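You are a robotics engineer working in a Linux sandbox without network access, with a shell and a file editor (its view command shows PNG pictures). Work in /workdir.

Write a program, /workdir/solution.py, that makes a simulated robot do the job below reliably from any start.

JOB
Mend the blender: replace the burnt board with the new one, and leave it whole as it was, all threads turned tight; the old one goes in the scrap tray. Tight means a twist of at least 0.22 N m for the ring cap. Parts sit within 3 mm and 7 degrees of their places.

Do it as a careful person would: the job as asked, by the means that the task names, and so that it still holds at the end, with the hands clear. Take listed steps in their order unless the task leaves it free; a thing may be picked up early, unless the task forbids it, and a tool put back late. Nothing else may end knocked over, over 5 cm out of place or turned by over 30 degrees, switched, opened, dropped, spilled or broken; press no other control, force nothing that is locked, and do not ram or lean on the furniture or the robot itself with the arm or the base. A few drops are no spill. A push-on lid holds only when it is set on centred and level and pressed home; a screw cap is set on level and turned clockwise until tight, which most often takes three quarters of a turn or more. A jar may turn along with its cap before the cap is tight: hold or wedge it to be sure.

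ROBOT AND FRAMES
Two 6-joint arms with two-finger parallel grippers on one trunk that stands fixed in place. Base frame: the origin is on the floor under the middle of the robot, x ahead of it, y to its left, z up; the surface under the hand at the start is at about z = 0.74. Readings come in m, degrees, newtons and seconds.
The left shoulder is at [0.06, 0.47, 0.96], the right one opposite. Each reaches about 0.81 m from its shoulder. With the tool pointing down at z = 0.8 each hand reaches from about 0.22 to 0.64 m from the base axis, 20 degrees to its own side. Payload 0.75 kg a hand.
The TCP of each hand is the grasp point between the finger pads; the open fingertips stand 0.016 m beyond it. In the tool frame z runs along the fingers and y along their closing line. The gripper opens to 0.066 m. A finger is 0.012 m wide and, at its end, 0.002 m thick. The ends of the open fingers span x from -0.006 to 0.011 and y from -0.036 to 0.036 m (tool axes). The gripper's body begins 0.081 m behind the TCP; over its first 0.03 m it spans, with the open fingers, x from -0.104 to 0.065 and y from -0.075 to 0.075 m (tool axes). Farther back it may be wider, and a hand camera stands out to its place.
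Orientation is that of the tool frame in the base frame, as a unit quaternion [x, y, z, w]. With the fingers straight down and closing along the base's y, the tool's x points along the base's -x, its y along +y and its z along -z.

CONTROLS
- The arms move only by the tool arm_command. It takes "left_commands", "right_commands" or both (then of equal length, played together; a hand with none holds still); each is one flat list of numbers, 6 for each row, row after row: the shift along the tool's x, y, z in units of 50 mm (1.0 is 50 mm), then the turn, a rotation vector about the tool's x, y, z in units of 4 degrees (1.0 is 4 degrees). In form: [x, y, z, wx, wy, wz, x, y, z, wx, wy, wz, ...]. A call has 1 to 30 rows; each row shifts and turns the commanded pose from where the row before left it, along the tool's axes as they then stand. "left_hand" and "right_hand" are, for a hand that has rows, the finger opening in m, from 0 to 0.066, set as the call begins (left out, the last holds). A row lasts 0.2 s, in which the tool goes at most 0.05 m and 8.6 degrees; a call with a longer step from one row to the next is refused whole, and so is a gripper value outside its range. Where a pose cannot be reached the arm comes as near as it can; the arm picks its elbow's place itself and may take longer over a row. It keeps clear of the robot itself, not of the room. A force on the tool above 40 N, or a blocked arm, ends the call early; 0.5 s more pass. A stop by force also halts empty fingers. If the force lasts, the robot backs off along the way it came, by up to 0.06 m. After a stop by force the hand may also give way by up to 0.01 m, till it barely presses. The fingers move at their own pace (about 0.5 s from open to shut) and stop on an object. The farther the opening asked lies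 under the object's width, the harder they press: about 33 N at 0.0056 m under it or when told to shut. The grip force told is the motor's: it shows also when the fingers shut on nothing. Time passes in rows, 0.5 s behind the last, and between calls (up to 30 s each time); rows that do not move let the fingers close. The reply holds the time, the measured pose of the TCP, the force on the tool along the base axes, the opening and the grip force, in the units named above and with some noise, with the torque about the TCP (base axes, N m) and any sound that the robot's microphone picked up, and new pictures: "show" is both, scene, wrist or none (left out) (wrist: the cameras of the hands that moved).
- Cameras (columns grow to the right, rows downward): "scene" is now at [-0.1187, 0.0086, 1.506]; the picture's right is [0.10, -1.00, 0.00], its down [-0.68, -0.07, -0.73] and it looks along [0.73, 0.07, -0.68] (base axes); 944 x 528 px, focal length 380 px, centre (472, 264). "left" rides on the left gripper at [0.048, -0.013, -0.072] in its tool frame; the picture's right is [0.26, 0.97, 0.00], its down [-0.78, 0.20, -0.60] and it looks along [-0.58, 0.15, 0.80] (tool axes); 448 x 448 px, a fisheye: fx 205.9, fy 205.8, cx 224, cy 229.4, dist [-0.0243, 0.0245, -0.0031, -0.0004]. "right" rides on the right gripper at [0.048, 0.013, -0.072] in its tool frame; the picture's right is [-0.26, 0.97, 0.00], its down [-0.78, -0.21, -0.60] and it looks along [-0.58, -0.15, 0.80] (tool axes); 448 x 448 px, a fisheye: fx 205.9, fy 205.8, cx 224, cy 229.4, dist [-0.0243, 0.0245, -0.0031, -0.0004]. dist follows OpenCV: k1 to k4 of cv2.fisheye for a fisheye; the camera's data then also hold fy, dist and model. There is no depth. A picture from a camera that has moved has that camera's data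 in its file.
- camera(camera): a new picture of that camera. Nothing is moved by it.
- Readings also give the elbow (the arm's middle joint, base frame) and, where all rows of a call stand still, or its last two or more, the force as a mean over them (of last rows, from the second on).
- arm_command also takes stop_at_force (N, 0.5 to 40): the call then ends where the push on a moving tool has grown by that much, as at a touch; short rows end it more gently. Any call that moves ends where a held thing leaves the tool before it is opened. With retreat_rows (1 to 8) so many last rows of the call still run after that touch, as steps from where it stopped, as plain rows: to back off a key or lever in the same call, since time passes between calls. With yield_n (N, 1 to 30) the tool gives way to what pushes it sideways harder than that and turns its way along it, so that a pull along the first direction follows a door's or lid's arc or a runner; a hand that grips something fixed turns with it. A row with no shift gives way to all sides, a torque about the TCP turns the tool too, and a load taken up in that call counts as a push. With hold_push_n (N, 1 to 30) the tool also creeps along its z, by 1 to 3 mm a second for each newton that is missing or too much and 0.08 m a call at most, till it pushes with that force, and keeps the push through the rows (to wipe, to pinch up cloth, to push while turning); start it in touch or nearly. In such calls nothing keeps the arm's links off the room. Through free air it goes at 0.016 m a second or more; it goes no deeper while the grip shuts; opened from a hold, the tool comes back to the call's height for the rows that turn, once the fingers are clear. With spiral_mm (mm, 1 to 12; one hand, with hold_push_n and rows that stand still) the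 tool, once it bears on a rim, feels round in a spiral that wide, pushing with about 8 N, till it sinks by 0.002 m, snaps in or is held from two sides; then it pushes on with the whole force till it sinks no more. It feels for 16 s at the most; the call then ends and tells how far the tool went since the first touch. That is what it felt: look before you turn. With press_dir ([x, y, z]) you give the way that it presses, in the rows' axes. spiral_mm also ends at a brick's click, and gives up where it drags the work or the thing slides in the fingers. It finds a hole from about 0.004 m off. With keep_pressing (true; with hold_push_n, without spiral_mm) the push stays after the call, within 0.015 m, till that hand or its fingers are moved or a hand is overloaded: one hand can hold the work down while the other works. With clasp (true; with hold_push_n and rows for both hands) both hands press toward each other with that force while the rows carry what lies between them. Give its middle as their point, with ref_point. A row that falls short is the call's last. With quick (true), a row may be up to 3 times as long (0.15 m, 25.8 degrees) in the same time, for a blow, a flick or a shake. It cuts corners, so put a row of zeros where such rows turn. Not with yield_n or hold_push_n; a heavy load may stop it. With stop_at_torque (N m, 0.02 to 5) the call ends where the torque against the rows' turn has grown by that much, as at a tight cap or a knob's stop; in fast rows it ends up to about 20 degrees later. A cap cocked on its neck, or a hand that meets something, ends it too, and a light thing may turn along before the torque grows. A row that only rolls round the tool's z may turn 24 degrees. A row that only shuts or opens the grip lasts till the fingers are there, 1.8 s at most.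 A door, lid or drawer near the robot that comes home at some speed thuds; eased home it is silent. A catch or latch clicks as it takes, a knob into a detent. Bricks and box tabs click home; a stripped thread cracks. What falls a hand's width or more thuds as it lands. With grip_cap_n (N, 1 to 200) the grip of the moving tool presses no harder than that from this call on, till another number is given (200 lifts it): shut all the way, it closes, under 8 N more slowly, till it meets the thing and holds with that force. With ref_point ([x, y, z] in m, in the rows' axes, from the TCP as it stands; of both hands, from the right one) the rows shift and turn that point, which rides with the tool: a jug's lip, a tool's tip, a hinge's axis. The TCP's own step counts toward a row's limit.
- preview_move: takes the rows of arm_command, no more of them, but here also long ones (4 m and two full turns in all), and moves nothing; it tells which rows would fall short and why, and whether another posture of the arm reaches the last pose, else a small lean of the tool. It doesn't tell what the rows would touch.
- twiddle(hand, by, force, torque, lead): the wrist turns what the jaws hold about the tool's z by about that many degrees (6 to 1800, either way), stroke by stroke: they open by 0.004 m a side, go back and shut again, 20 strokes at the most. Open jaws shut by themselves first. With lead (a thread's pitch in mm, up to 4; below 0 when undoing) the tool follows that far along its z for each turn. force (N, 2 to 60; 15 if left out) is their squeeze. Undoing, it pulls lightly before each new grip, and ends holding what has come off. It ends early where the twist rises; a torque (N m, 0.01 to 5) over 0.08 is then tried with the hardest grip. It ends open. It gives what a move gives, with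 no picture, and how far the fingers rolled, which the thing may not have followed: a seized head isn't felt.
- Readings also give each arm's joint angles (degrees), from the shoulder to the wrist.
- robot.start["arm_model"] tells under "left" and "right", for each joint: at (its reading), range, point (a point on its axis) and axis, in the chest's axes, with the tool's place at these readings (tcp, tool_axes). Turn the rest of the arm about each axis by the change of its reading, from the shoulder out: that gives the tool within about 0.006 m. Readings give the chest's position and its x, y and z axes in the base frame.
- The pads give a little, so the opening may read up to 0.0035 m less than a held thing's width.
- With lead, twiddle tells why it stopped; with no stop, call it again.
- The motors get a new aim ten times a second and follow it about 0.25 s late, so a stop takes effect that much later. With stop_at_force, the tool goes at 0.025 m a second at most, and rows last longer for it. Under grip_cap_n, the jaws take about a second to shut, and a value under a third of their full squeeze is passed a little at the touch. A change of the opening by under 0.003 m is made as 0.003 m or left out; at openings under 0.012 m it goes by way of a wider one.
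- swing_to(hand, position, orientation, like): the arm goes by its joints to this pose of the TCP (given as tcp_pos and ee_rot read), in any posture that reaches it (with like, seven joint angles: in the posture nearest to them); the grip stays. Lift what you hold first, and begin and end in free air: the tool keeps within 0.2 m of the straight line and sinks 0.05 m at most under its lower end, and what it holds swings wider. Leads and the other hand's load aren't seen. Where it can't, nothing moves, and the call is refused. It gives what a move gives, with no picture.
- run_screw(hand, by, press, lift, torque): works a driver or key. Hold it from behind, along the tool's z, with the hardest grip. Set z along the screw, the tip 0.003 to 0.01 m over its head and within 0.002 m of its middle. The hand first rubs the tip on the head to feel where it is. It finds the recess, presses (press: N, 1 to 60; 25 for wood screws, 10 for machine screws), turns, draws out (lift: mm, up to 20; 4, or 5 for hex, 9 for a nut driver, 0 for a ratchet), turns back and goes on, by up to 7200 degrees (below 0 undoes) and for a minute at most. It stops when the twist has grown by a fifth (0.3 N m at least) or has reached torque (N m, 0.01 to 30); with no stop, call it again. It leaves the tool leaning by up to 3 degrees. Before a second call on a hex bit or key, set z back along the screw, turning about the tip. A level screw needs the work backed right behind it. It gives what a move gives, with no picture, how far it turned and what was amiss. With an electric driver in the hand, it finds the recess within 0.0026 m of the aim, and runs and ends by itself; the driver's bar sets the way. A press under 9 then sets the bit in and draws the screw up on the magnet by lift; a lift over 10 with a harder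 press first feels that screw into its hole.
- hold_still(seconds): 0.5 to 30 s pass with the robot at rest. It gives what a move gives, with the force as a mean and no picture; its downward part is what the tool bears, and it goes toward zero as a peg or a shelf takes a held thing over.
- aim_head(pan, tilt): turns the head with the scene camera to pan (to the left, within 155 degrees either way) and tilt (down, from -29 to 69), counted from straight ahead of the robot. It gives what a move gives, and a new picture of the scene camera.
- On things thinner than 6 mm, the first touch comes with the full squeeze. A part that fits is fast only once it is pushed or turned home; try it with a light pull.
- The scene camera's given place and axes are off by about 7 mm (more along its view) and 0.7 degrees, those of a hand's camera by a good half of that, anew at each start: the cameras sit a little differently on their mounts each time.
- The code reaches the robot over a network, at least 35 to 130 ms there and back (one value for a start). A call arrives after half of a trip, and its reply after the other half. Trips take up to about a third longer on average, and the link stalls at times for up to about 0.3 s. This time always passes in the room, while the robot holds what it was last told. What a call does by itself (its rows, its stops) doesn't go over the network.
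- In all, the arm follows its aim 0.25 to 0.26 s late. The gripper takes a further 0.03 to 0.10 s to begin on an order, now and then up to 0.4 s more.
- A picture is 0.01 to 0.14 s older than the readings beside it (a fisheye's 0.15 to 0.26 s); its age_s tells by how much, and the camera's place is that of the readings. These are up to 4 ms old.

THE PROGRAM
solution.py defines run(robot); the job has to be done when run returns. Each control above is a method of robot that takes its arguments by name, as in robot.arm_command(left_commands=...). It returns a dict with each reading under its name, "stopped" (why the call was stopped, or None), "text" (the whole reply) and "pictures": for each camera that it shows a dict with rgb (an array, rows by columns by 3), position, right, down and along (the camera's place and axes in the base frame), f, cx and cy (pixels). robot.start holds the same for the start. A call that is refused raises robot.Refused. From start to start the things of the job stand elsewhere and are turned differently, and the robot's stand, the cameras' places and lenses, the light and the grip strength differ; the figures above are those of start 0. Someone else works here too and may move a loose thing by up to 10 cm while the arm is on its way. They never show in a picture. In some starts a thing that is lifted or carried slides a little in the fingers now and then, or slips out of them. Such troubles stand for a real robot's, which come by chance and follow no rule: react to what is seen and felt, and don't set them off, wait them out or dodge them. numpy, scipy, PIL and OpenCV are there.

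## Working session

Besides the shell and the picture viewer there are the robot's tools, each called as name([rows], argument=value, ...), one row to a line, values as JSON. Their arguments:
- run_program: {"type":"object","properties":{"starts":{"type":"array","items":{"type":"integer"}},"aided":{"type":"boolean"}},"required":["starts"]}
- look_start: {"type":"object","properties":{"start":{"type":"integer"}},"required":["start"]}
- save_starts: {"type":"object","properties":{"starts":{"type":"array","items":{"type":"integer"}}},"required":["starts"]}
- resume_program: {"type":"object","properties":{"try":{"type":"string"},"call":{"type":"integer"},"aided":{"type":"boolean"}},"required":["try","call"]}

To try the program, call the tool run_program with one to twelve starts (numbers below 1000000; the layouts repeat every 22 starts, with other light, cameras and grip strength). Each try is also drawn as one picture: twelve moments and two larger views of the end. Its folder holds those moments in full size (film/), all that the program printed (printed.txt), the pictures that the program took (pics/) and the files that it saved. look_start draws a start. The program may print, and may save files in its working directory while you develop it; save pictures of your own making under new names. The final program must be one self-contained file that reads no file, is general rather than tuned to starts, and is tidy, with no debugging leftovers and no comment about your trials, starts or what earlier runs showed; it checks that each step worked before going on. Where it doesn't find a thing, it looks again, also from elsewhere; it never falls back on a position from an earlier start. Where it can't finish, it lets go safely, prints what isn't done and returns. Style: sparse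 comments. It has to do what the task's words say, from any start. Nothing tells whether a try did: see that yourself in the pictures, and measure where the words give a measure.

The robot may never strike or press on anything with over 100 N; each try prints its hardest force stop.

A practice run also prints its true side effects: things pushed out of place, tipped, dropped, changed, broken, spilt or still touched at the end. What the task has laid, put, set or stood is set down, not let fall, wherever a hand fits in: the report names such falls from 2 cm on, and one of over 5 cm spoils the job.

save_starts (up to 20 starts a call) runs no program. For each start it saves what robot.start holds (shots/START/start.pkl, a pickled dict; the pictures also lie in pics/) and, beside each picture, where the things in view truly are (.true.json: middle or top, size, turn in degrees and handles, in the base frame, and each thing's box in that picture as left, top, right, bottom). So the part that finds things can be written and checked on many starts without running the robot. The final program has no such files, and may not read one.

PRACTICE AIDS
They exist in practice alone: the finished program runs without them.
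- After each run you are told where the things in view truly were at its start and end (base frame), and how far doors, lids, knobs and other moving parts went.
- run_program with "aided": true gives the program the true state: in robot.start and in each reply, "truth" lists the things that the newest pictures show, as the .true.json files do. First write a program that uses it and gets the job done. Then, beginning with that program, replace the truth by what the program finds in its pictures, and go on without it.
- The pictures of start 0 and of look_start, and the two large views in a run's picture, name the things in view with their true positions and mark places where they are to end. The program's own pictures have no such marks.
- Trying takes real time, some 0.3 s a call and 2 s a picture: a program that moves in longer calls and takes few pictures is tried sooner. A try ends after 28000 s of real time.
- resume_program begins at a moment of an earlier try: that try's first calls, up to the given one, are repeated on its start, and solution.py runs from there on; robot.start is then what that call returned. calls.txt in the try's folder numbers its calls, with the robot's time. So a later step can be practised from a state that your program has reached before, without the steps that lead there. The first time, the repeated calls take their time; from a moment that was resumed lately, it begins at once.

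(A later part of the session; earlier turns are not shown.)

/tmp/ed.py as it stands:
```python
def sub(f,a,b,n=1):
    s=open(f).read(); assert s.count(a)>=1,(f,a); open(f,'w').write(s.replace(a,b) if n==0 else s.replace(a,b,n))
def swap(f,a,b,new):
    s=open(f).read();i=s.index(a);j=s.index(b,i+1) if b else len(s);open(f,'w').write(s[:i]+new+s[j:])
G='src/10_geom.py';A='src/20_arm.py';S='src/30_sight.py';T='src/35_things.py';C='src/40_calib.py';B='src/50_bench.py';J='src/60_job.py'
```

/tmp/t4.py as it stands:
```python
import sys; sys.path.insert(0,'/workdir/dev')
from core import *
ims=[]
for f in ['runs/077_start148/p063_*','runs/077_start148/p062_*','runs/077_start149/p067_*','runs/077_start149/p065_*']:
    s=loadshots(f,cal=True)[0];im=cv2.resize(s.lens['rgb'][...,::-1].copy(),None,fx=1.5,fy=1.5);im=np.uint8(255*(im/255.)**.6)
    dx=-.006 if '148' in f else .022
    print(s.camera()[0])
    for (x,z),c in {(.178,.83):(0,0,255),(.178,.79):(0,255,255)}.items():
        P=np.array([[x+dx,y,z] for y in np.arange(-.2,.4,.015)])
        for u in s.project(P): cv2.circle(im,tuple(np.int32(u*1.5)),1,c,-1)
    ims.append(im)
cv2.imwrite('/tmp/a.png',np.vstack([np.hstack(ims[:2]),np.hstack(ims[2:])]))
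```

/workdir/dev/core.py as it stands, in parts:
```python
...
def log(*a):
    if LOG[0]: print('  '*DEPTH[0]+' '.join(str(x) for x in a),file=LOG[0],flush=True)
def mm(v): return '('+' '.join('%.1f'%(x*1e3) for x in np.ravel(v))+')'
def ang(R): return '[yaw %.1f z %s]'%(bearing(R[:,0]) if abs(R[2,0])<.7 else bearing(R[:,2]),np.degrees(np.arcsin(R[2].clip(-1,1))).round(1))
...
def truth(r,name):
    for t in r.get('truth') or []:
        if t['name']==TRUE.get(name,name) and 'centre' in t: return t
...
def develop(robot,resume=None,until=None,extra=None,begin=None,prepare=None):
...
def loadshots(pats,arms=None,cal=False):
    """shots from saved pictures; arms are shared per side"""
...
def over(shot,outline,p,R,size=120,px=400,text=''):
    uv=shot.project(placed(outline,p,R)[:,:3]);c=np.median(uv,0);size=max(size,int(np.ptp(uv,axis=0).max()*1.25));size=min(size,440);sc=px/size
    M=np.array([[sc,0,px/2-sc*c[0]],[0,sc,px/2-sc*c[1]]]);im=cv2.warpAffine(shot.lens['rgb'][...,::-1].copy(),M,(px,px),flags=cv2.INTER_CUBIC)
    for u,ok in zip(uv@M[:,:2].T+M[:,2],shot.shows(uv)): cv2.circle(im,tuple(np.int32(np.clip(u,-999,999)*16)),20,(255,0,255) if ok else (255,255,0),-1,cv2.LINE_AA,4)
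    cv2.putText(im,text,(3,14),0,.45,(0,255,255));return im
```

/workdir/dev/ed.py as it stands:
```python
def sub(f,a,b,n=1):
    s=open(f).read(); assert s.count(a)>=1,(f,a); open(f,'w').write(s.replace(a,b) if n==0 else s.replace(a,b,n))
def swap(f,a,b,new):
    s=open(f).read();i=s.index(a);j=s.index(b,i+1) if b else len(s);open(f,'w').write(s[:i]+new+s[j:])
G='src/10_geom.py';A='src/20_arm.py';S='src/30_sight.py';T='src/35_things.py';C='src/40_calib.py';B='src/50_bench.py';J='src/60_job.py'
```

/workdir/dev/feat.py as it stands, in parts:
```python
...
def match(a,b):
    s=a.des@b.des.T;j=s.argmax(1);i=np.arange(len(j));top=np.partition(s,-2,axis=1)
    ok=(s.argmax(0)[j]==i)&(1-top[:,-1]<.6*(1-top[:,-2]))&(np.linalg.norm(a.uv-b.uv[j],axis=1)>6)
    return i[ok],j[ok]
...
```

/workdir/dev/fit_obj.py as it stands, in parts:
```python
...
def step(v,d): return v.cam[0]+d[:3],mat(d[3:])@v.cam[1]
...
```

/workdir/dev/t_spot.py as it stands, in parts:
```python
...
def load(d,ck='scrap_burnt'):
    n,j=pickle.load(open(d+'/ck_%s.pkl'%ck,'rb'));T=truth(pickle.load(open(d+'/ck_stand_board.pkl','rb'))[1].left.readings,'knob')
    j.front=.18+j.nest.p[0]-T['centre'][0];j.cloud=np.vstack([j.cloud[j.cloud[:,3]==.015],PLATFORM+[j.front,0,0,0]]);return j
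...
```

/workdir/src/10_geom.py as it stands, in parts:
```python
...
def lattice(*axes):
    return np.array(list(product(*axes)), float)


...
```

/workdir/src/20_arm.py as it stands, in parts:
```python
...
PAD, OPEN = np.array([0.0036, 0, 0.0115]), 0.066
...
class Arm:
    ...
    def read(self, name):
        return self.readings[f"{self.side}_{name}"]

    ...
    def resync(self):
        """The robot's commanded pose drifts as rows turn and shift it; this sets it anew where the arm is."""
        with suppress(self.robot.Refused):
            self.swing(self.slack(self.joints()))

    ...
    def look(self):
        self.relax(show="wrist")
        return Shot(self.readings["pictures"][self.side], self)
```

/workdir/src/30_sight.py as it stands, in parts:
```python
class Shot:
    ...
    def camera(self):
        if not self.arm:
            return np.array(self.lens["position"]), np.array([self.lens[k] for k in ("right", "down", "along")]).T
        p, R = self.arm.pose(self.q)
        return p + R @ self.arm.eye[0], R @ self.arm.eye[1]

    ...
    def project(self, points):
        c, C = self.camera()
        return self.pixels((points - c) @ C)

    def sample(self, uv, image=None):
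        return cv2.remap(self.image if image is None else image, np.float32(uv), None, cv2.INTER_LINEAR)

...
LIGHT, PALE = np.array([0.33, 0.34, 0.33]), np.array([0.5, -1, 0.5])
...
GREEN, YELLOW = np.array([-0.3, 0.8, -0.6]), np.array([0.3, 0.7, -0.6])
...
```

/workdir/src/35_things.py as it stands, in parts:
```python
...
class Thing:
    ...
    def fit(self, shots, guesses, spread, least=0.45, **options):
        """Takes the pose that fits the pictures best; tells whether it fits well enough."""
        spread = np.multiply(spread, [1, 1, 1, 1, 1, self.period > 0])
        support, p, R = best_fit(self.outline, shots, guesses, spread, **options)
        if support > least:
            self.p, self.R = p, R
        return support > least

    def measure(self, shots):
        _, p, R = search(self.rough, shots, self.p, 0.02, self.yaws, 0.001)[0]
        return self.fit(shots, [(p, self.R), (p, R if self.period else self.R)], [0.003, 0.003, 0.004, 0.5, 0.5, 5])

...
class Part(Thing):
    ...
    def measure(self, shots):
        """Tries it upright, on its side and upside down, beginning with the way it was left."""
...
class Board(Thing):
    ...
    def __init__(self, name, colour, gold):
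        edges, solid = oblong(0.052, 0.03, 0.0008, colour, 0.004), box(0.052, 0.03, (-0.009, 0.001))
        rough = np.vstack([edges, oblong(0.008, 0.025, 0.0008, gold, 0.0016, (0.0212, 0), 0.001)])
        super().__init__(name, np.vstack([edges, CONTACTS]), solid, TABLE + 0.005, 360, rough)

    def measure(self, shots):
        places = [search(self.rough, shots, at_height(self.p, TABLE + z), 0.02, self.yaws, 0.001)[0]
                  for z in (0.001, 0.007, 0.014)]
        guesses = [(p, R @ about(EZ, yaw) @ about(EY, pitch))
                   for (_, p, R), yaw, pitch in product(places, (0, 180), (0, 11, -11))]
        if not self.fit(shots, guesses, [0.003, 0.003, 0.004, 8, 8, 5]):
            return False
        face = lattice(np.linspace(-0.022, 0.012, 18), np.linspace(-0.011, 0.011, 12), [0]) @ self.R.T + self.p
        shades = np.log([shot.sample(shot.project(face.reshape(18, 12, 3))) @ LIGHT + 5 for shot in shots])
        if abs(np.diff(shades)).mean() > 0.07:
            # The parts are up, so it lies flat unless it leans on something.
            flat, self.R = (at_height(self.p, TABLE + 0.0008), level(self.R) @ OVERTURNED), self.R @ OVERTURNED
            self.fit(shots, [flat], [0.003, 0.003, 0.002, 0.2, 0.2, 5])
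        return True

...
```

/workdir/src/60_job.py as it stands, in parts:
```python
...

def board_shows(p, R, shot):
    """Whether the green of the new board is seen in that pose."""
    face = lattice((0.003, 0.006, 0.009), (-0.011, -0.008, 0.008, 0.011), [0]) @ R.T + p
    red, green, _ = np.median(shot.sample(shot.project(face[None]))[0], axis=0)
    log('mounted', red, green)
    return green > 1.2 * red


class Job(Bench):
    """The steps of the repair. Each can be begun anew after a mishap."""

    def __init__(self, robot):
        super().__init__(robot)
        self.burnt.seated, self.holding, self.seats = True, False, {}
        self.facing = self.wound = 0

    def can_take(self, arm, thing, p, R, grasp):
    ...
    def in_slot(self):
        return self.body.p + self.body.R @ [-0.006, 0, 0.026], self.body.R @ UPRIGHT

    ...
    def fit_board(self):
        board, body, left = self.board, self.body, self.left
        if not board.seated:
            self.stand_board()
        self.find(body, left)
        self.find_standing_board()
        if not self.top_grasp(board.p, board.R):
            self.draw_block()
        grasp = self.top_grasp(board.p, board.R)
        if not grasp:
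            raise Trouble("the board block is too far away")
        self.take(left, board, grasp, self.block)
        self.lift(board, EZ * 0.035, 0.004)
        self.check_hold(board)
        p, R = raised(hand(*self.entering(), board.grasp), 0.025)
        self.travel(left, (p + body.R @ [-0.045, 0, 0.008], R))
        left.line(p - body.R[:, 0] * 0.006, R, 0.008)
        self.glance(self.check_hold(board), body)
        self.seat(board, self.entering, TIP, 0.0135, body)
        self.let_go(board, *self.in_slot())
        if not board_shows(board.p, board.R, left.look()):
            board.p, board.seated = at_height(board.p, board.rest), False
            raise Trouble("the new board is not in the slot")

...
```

View /tmp/a.png

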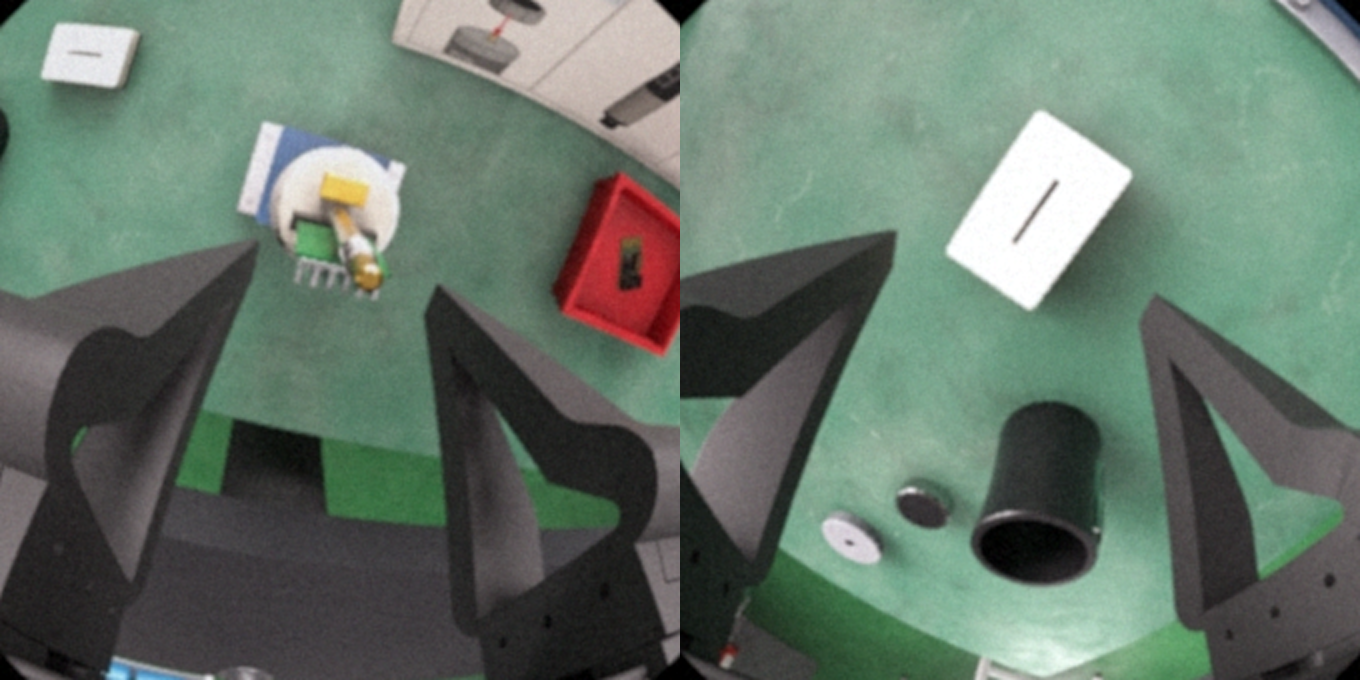

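```bash
cd /workdir; cp -r src dev/src_old13; cat > /tmp/t1.py <<'E'
import sys;sys.path.insert(0,'/workdir/dev')
from core import *
rows=[]
for f in sorted(glob.glob('/workdir/runs/*/*fitboard*.pkl')):
    s=loadshots(f,cal=True)[0]
    p,R,_=s.things['new board']
    face=lattice((0.003,0.006,0.009),(-0.011,-0.008,0.008,0.011),[0])@R.T+p
    r,g,b=np.median(s.sample(s.project(face[None]))[0],axis=0)
    face=lattice(np.linspace(0,0.012,5),np.linspace(-0.013,0.013,14),[0])@R.T+p
    c=s.sample(s.project(face[None]))[0]
    q=c[:,1]/np.maximum(c[:,0],c[:,2]).clip(20)
    e=(s.camera()[0]-p)@R
    rows.append((g/r,(q>1.3).mean(),(q>1.45).mean(),np.percentile(q,80),*(e*1e3),f.split('/')[-2]))
rows.sort()
for r in rows[:10]+rows[-3:]: print(' '.join('%.2f'%x for x in r[:-1]),r[-1])
a=np.array([r[:-1] for r in rows]);print(a.min(0),np.median(a,0),a.max(0),sep='\n')
E
python /tmp/t1.py; ls runs/081_start176/*inspect* | xargs -n1 basename | tr '\n' ' '; cat dev/bench.py | head -40
```

```text
1.36 0.49 0.37 1.59 -145.41 14.86 29.18 077_start141
1.38 0.47 0.36 1.59 -136.78 15.14 30.30 074_start53
1.41 0.57 0.10 1.42 -152.89 8.65 38.51 077_start151
1.42 0.53 0.33 1.52 -138.36 12.90 32.74 074_start19
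1.51 0.54 0.14 1.42 -136.59 14.03 42.55 054_start0
1.53 0.57 0.34 1.51 -148.37 12.60 37.34 080_start163
1.55 0.64 0.60 1.57 -144.80 13.03 48.93 075_start128
1.58 0.57 0.46 1.55 -134.59 16.04 41.41 074_start45
1.58 0.61 0.56 1.59 -136.52 11.19 44.93 075_start45
1.59 0.64 0.41 1.56 -139.91 12.24 35.62 076_start119
2.11 0.71 0.23 1.46 -138.85 9.00 50.65 080_start154
2.13 0.71 0.71 1.76 -111.95 15.42 53.31 081_start180
2.14 0.70 0.64 1.60 -135.91 9.76 55.74 081_start183
[   1.3591    0.4714    0.1       1.4183 -152.8946    6.3704   29.176 ]
[   1.7561    0.6429    0.5929    1.5957 -135.9705   12.6043   48.1366]
[   2.1427    0.7143    0.7143    1.7899 -111.9502   20.3617   58.8935]
p024_left_inspect-board.pkl p025_left_inspect-board.pkl p026_left_inspect-new.pkl p027_left_inspect-new.pkl p028_right_inspect-new.pkl p029_right_inspect-new.pkl p032_left_inspect-new.pkl p033_left_inspect-new.pkl p037_left_inspect-knob.pkl p038_left_inspect-knob.pkl p043_left_inspect-ring.pkl p044_left_inspect-ring.pkl p049_left_inspect-shell.pkl p050_left_inspect-shell.pkl p053_left_inspect-open.pkl p054_left_inspect-open.pkl p057_right_inspect-scrap.pkl p058_right_inspect-scrap.pkl p059_right_inspect-burnt.pkl p060_right_inspect-burnt.pkl p063_right_inspect-burnt.pkl p064_right_inspect-burnt.pkl p065_left_inspect-open.pkl p066_left_inspect-open.pkl p067_left_inspect-board.pkl p068_left_inspect-board.pkl p073_left_inspect-shell.pkl p074_left_inspect-shell.pkl p078_left_inspect-shell.pkl p079_left_inspect-shell.pkl p081_left_inspect-shell.pkl p082_left_inspect-shell.pkl p083_left_inspect-ring.pkl p084_left_inspect-ring.pkl p087_left_inspect-ring.pkl p088_left_inspect-ring.pkl p090_left_inspect-ring.pkl p091_left_inspect-ring.pkl p092_left_inspect-knob.pkl p093_left_inspect-knob.pkl p096_left_inspect-knob.pkl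 p097_left_inspect-knob.pkl p098_left_inspect-knob.pkl p099_left_inspect-knob.pkl # offline benchmark of measure/glance/measure_held: python dev/bench.py kind attr [hi|lo]
import os;os.environ['OMP_NUM_THREADS']=os.environ['OPENBLAS_NUM_THREADS']='1'
import sys;sys.path.insert(0,'dev')
import core
from core import *
from multiprocessing import Pool
cv2.setNumThreads(1)
job=Job(type('R',(),dict(start=pickle.load(open('/workdir/shots/0/start.pkl','rb')))))
RUNS=[d for d in sorted(glob.glob('runs/*_start*')) if int(d[5:8]) in (64,66) or int(d[5:8])>=74]
_r=refine;sup=[]
def w(*a,**k):
    r=_r(*a,**k);sup.append(r);return r
core.refine=w
def cases(kind,attr):
    tag=getattr(job,attr).name.split()[0];out=[]
    for d in RUNS:
        fs=sorted(glob.glob(f'{d}/p*_{kind}-{tag}.pkl'))
        out+=[fs[i:i+2] for i in range(0,len(fs)-1,2)] if kind=='inspect' else [[f] for f in fs]
    return out
def one(a):
    kind,attr,fs=a;t=getattr(job,attr);shots=loadshots(fs,cal=True);sup.clear()
    t.p,t.R,t.grasp=shots[0].things[t.name];p0=t.p
    if hasattr(t,'outlines'): t.outline=t.outlines[0]
    T=truth(dict(truth=shots[0].truth),t.name)
    there=T is not None and norm((np.array(T['centre'])-t.p)[:2])<.025 and T['foot_top_z'][0]-.02<t.p[2]<T['foot_top_z'][1]+.015
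    there=there or kind=='checkhold'
    try:
        if kind=='inspect': ok=t.measure(shots)
        elif kind=='checkhold':
            t.arm=shots[0].arm;t.centre();t.follow();p0=t.p;ok=t.measure_held(shots[0]);t.arm=None
        else: job.glance(shots[0],t);ok=True
    except Trouble: ok=False
    s,p,R=max(sup,key=lambda x:x[0])
    return dict(f=fs,name=fs[0][5:8]+'/'+fs[0].split('start')[1].split('/')[0]+':'+fs[0].split('/p')[1][:3],s=s,ok=ok,there=there,p=p,R=R,p0=p0,T=T,outline=t.outline if not callable(t.outline) else None)
def bench(kind,attr,n=6):
    with Pool(os.cpu_count()) as P: rs=P.map(one,[(kind,attr,c) for c in cases(kind,attr)])
    for hi in (0,1):
        for there in (1,0):
            v=sorted([r for r in rs if (r['p0'][2]>.86)==hi and r['there']==there],key=lambda r:r['s']*(1 if there else -1))
            if v: print('%s %s %s %s n=%d ok=%d med %.2f |'%(kind,attr,'hi' if hi else 'lo','there' if there else 'ABSENT',len(v),sum(r['ok'] for r in v),np.median([r['s'] for r in v])),' '.join('%.2f:%s'%(r['s'],r['name']) for r in v[:n]))
```

```bash
cd /workdir; cat > /tmp/t2.py <<'E'
import os;os.environ['OMP_NUM_THREADS']=os.environ['OPENBLAS_NUM_THREADS']='1'
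import sys;sys.path.insert(0,'/workdir/dev')
from core import *
from multiprocessing import Pool
cv2.setNumThreads(1)
job=Job(type('R',(),dict(start=pickle.load(open('/workdir/shots/0/start.pkl','rb')))))
RUNS=[d for d in sorted(glob.glob('runs/*_start*')) if int(d[5:8]) in (64,66) or 74<=int(d[5:8])<=81]
def stats(shots,p,R,xs=(-0.022,0.012)):
    face=lattice(np.linspace(*xs,18),np.linspace(-0.013,0.013,14),[0])@R.T+p
    c=np.vstack([s.sample(s.project(face[None]))[0] for s in shots])
    q=c[:,1]/np.maximum(c[:,0],c[:,2]).clip(20)
    q2=c[:,1]/c[:,0].clip(20)
    return (q>1.25).mean(),(q>1.3).mean(),(q2>1.3).mean(),np.percentile(q,80),np.percentile(q2,80)
def one(a):
    attr,fs=a;t=getattr(job,attr);shots=loadshots(fs,cal=True)
    t.p,t.R,_=shots[0].things[t.name]
    if not t.measure(shots): return None
    return stats(shots,t.p,t.R)+(t.R[2,2],fs[0][5:28])
def cases(tag):
    out=[]
    for d in RUNS:
        fs=sorted(glob.glob(f'{d}/p*_inspect-{tag}.pkl'));out+=[fs[i:i+2] for i in range(0,len(fs)-1,2)]
    return out
with Pool(os.cpu_count()) as P:
  for attr,tag in(('board','new'),('burnt','burnt')):
    rs=[r for r in P.map(one,[(attr,c) for c in cases(tag)]) if r]
    for up in(1,0):
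        v=[r for r in rs if (r[5]>0)==up]
        if v:
            a=np.array([r[:5] for r in v]);print(attr,'back up' if up else 'parts up',len(v),a.min(0).round(2),np.median(a,0).round(2),a.max(0).round(2))
            v.sort(key=lambda r:r[2]*(1 if attr=='board' else -1));print('   ',[(round(r[2],2),r[-1]) for r in v[:3]])
for k,name in((0,'burnt in slot'),(1,'empty slot')):
    a=[]
    for d in RUNS:
        fs=sorted(glob.glob(f'{d}/p*_inspect-open.pkl'))
        for f in fs[2*k:2*k+2] if len(fs)==4 else []:
            s=loadshots(f,cal=True)[0];job.body.p,job.body.R,_=s.things['open body'];job.body.R=s.things['blender'][1] if k==0 else job.body.R
            a.append(stats([s],*job.in_slot(),(0,.012)))
    a=np.array(a);print(name,len(a),np.median(a,0).round(2),np.percentile(a,95,axis=0).round(2),a.max(0).round(2))
a=[]
for f in sorted(glob.glob('/workdir/runs/*/*fitboard*.pkl')):
    s=loadshots(f,cal=True)[0];a.append(stats([s],*s.things['new board'][:2],(0,.012)))
a=np.array(a);print('new in slot',a.min(0).round(2),np.median(a,0).round(2))
E
python /tmp/t2.py
```

```text
board back up 142 [0.12 0.   0.93 1.24 1.55] [1.  1.  1.  1.6 2.2] [1.   1.   1.   1.79 2.77]
    [(np.float64(0.93), '074_start44/p028_right_'), (np.float64(0.96), '080_start157/p033_left_'), (np.float64(0.97), '081_start177/p026_left_')]
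board parts up 5 [0.17 0.14 0.23 1.19 1.39] [0.18 0.15 0.24 1.21 1.43] [0.19 0.17 0.25 1.25 1.57]
    [(np.float64(0.23), '076_start119/p010_left_'), (np.float64(0.24), '076_start119/p020_left_'), (np.float64(0.24), '076_start119/p015_left_')]
burnt parts up 267 [0.  0.  0.  0.8 0.8] [0.   0.   0.   0.94 0.94] [0.   0.   0.48 1.16 1.35]
    [(np.float64(0.48), '080_start166/p055_right'), (np.float64(0.37), '074_start4/p056_right_i'), (np.float64(0.0), '064_start0/p060_left_in')]
burnt in slot 152 [0. 0. 0. 1. 1.] [0.   0.   0.   1.07 1.12] [0.02 0.   0.13 1.13 1.27]
empty slot 152 [0.   0.   0.   0.99 0.99] [0.   0.   0.04 1.01 1.04] [0.   0.   0.13 1.05 1.12]
new in slot [0.49 0.48 0.48 1.42 1.42] [0.64 0.64 0.64 1.6  1.79]
```

```bash
cd /workdir; cat > /tmp/t3.py <<'E'
import sys;sys.path.insert(0,'/workdir/dev')
from core import *
job=Job(type('R',(),dict(start=pickle.load(open('/workdir/shots/0/start.pkl','rb')))))
ims=[]
for d,n in(('080_start166',55),('074_start4',56)):
    fs=[glob.glob(f'runs/{d}/p{k:03d}*')[0] for k in(n,n+1)];t=job.burnt;shots=loadshots(fs,cal=True);t.p,t.R,_=shots[0].things[t.name];p0=t.p
    print(t.measure(shots),mm(p0),mm(t.p),ang(t.R),truth(dict(truth=shots[0].truth),t.name)['centre'])
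    ims+=[over(s,t.outline,t.p,t.R,px=300) for s in shots]
cv2.imwrite('/tmp/a.png',np.hstack(ims))
E
python /tmp/t3.py; grep -A22 "pic 55" runs/080_start166/log.txt | cut -c1-170 | grep -v "refine\|line\|travel"
```

```text
True (339.8 70.1 740.9) (342.0 66.5 742.9) [yaw 60.1 z [  0.   0. -90.]] [0.345, 0.074, 0.745]
True (402.2 68.3 741.8) (402.9 67.9 743.0) [yaw -98.7 z [  0.   0. -90.]] [0.398, 0.066, 0.745]
    pic 55
    pic 56
    search [('0.29', '(342.8 67.1 741.0)', 60)]
    search [('0.30', '(341.8 66.1 747.0)', 60)]
    search [('0.29', '(339.8 66.1 754.0)', 60)]
```

View /tmp/a.png

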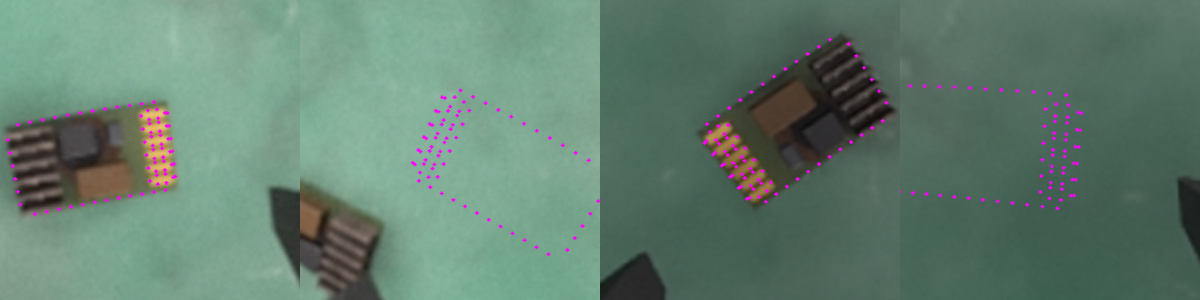

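```bash
cd /workdir; python - <<'E'
import glob,re
for f in sorted(glob.glob('runs/*/log.txt')):
    if int(f[5:8])<64: continue
    L=open(f).read().splitlines();step=''
    for i,l in enumerate(L):
        if 'CHECKPOINT' in l: step=l.split()[2]
        if '!! stopped' in l and 'left the tool' in l:
            prev=[x.strip()[:14] for x in L[max(0,i-40):i] if re.match(r'\s*(line|travel|grip|check_hold|put|seat|lower|take) ',x)][-4:]
            print(f[5:-8],step,l.split('stopped')[2][:10],prev)
E
cat runs/0[67]*/printed.txt runs/08*/printed.txt | grep -v "DONE\|resuming" | sed 's/\[.*//; s/row [0-9]*//' | cut -c1-90 | sort | uniq -c | sort -rn | head -40
```

```text
066_start11 fit_shell  in row 6  ['grip -> l (0,)', 'take -> None s', 'line -> l (462', 'line -> l (462']
066_start14 remove_ring  in row 15 ['line -> l (464', 'line -> l (464', 'line -> l (466', 'put ring cap g']
075_start117 remove_shell  in row 8  ['lower -> (-0.1', 'grip -> l (0,)', 'take -> None s', 'line -> l (416']
075_start123 remove_ring  in row 22 ['grip -> l (0,)', 'grip -> l (0.0', 'line -> l (416', 'grip -> l (0,)']
080_start169 remove_ring  in row 25 ['grip -> l (0.0', 'line -> l (422', 'line -> l (422', 'grip -> l (0,)']
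081_start192 scrap_burnt  in row 9  ['line -> r (341', 'lower -> (0.8)', 'grip -> r (0,)', 'take -> None b']
      9 fit_shell: the shell is not to be found
      8 scrap_burnt: neither hand can get at the burnt board
      7 scrap_burnt: the burnt board is not where it was
      6 fit_ring: the ring cap does not get tight
      5 fit_shell: the shell does not go into its place
      3 scrap_burnt: the burnt board does not lie well
      3 remove_ring: left arm: stopped in  (left hand): the held thing left the tool; the commande
      3 remove_knob: the knob does not come off
      3 fit_shell: the shell is not where it was
      3 fit_board: the left arm cannot reach 
      3 fit_board: the fingers have not got the new board
      3 fit_board: the fingers do not get down beside the new board
      3 FAILED in fit_shell Trouble('given up')
      2 stand_board: the new board is not where it was
      2 scrap_burnt: the burnt board has left the fingers
      2 fit_ring: the ring cap is not where it was
      2 fit_ring: Value after * must be an iterable, not NoneType
      2 fit_knob: the knob is not where it was
      2 fit_knob: Value after * must be an iterable, not NoneType
      2 FAILED in scrap_burnt Trouble('given up')
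      2        
      1 stand_board: the left arm finds no way to 
      1 stand_board: the fingers do not get down beside the new board
      1 stand_board: it found no way there; nothing moved
      1 shell no plan
      1 scrap_burnt: the right arm cannot reach 
      1 scrap_burnt: right arm: stopped in  (right hand): the held thing left the tool; the comman
      1 remove_shell: left arm: stopped in  (left hand): the held thing left the tool; the command
      1 remove_knob: the knob is not where it was
      1 remove_knob: the fingers have not got the knob
      1 remove_burnt: the open body is not where it was
      1 remove_burnt: the left hand does not get to 
      1 knob no plan
      1 fit_shell: left arm: stopped in  (left hand): the held thing left the tool; the commanded 
      1 fit_ring: left arm: stopped in  (left hand): the held thing left the tool; the commanded p
      1 fit_ring: left arm: stopped in  (left hand): the force on the tool passed its limit at 40 
      1 fit_knob: the knob does not snap home
      1 fit_board: the new board is not to be found
      1 fit_board: the new board is not in the slot
      1 fit_board: the new board does not go into its place
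```

```bash
cd /workdir; grep -n " log(" src/*.py | cut -c1-150; python - <<'E'
import sys;sys.path.insert(0,'dev')
from ed import *
swap(J,'def board_shows','class Job','')
sub(J,'if not board_shows(board.p, board.R, left.look()):','if board.greenness([left.look()], 0) < 0.2:')
sub(T,'''TABLE + 0.005, 360, rough)

''','''TABLE + 0.005, 360, rough)
        self.green = colour is GREEN

    def face(self, shots, start=-0.022):
        """The colours seen on its face, from some way along it to near the contacts."""
        points = lattice(np.linspace(start, 0.012, 18), np.linspace(-0.011, 0.011, 12), [0]) @ self.R.T + self.p
        return np.array([shot.sample(shot.project(points.reshape(18, 12, 3))) for shot in shots])

    def greenness(self, shots, start=-0.022):
        red, green, _ = self.face(shots, start).T
        return (green > 1.3 * red.clip(20)).mean()

''')
swap(T,'        if not self.fit(shots, guesses, [0.003, 0.003, 0.004, 8, 8, 5]):','            # The parts are up','''        if not self.fit(shots, guesses, [0.003, 0.003, 0.004, 8, 8, 5]) or self.green and self.greenness(shots) < 0.04:
            return False
        if abs(np.diff(np.log(self.face(shots) @ LIGHT + 5))).mean() > 0.07:
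''')
E
python /tmp/t4.py
```

```text
src/60_job.py:13:    log('pull', stayed, followed)
src/60_job.py:21:    log('pull', was, now)
src/60_job.py:29:    log('mounted', red, green)
src/60_job.py:263:        log('sits', part.name, mm(off))
src/60_job.py:585:                log(traceback.format_exc())
new-board finder on new board 150 accepted 147 [0.2  0.2  0.21 0.22 0.22 0.93 0.97]
new-board finder on burnt board 284 accepted 2 [0.66 0.75]
in slot [0.39 0.41 0.46 0.5  0.5 ]
```

```bash
cd /workdir; cat >> dev/core.py <<'E'

def slips(chance=.3,only=None,seed=0,span=(3,32)):
    """development only: lets held things go in mid-carry, to exercise the recovery"""
    def prepare(job,robot):
        rng=np.random.default_rng(int(np.asarray(robot.start['pictures']['left']['rgb'],np.int64).sum())+seed if robot.start.get('pictures') and 'left' in robot.start['pictures'] else seed)
        S=dict(left=None,step=None,fired=set());_lift,_persist,_let,inner=Job.lift,Job.persist,Job.let_go,robot.robot
        def persist(s,step): S['step']=step.__name__;return _persist(s,step)
        def lift(s,thing,*a,**k):
            key=S['step']
            if key not in S['fired'] and S['left'] is None:
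                S['fired'].add(key)
                if rng.random()<(chance if only is None else only.get(key,0)): S['left']=int(rng.integers(*span));S['arm']=thing.arm.side
            return _lift(s,thing,*a,**k)
        def let_go(s,*a,**k): S['left']=None;return _let(s,*a,**k)
        Job.lift,Job.persist,Job.let_go=lift,persist,let_go
        class Dropper:
            Refused=inner.Refused
            def __getattr__(s,k): return getattr(inner,k)
            def arm_command(s,**kw):
                key=S.get('arm','')+'_commands'
                if S['left'] is None or key not in kw: return inner.arm_command(**kw)
                rows=np.reshape(kw[key],(-1,6));moving=np.cumsum(abs(rows).max(1)>1e-6)
                if moving[-1]<S['left']: S['left']-=moving[-1];return inner.arm_command(**kw)
                n=int(np.argmax(moving>=S['left']))+1;S['left']=None;side=S['arm']
                r=inner.arm_command(**{key:rows[:n].ravel().tolist()})
                inner.arm_command(**{key:[0.]*18,side+'_hand':min(r[side+'_grip_width']+.008,OPEN)})
                r=inner.arm_command(**{key:[0.]*18,side+'_hand':0.});robot.n+=2
                p=np.array(r[side+'_tcp_pos']);print('  [drop]',S['step'],mm(p),'rel',mm(p-job.nest.p),'w %.3f'%r[side+'_grip_width']);log('!! DROP',mm(p))
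                arm=getattr(job,side);arm.readings.update(r);arm.resync();r=dict(arm.readings)
                return dict(r,stopped='dropped')
        robot.robot=Dropper()
    return prepare
E
cat > solution.py <<'E'
import sys; sys.path.insert(0,'/workdir/dev')
from core import *
def run(robot): develop(robot,prepare=slips(only=dict(stand_board=.5,remove_burnt=.6,scrap_burnt=.3,fit_board=.7,remove_knob=.3,fit_knob=.4)))
E
```

```text
(no output)
```

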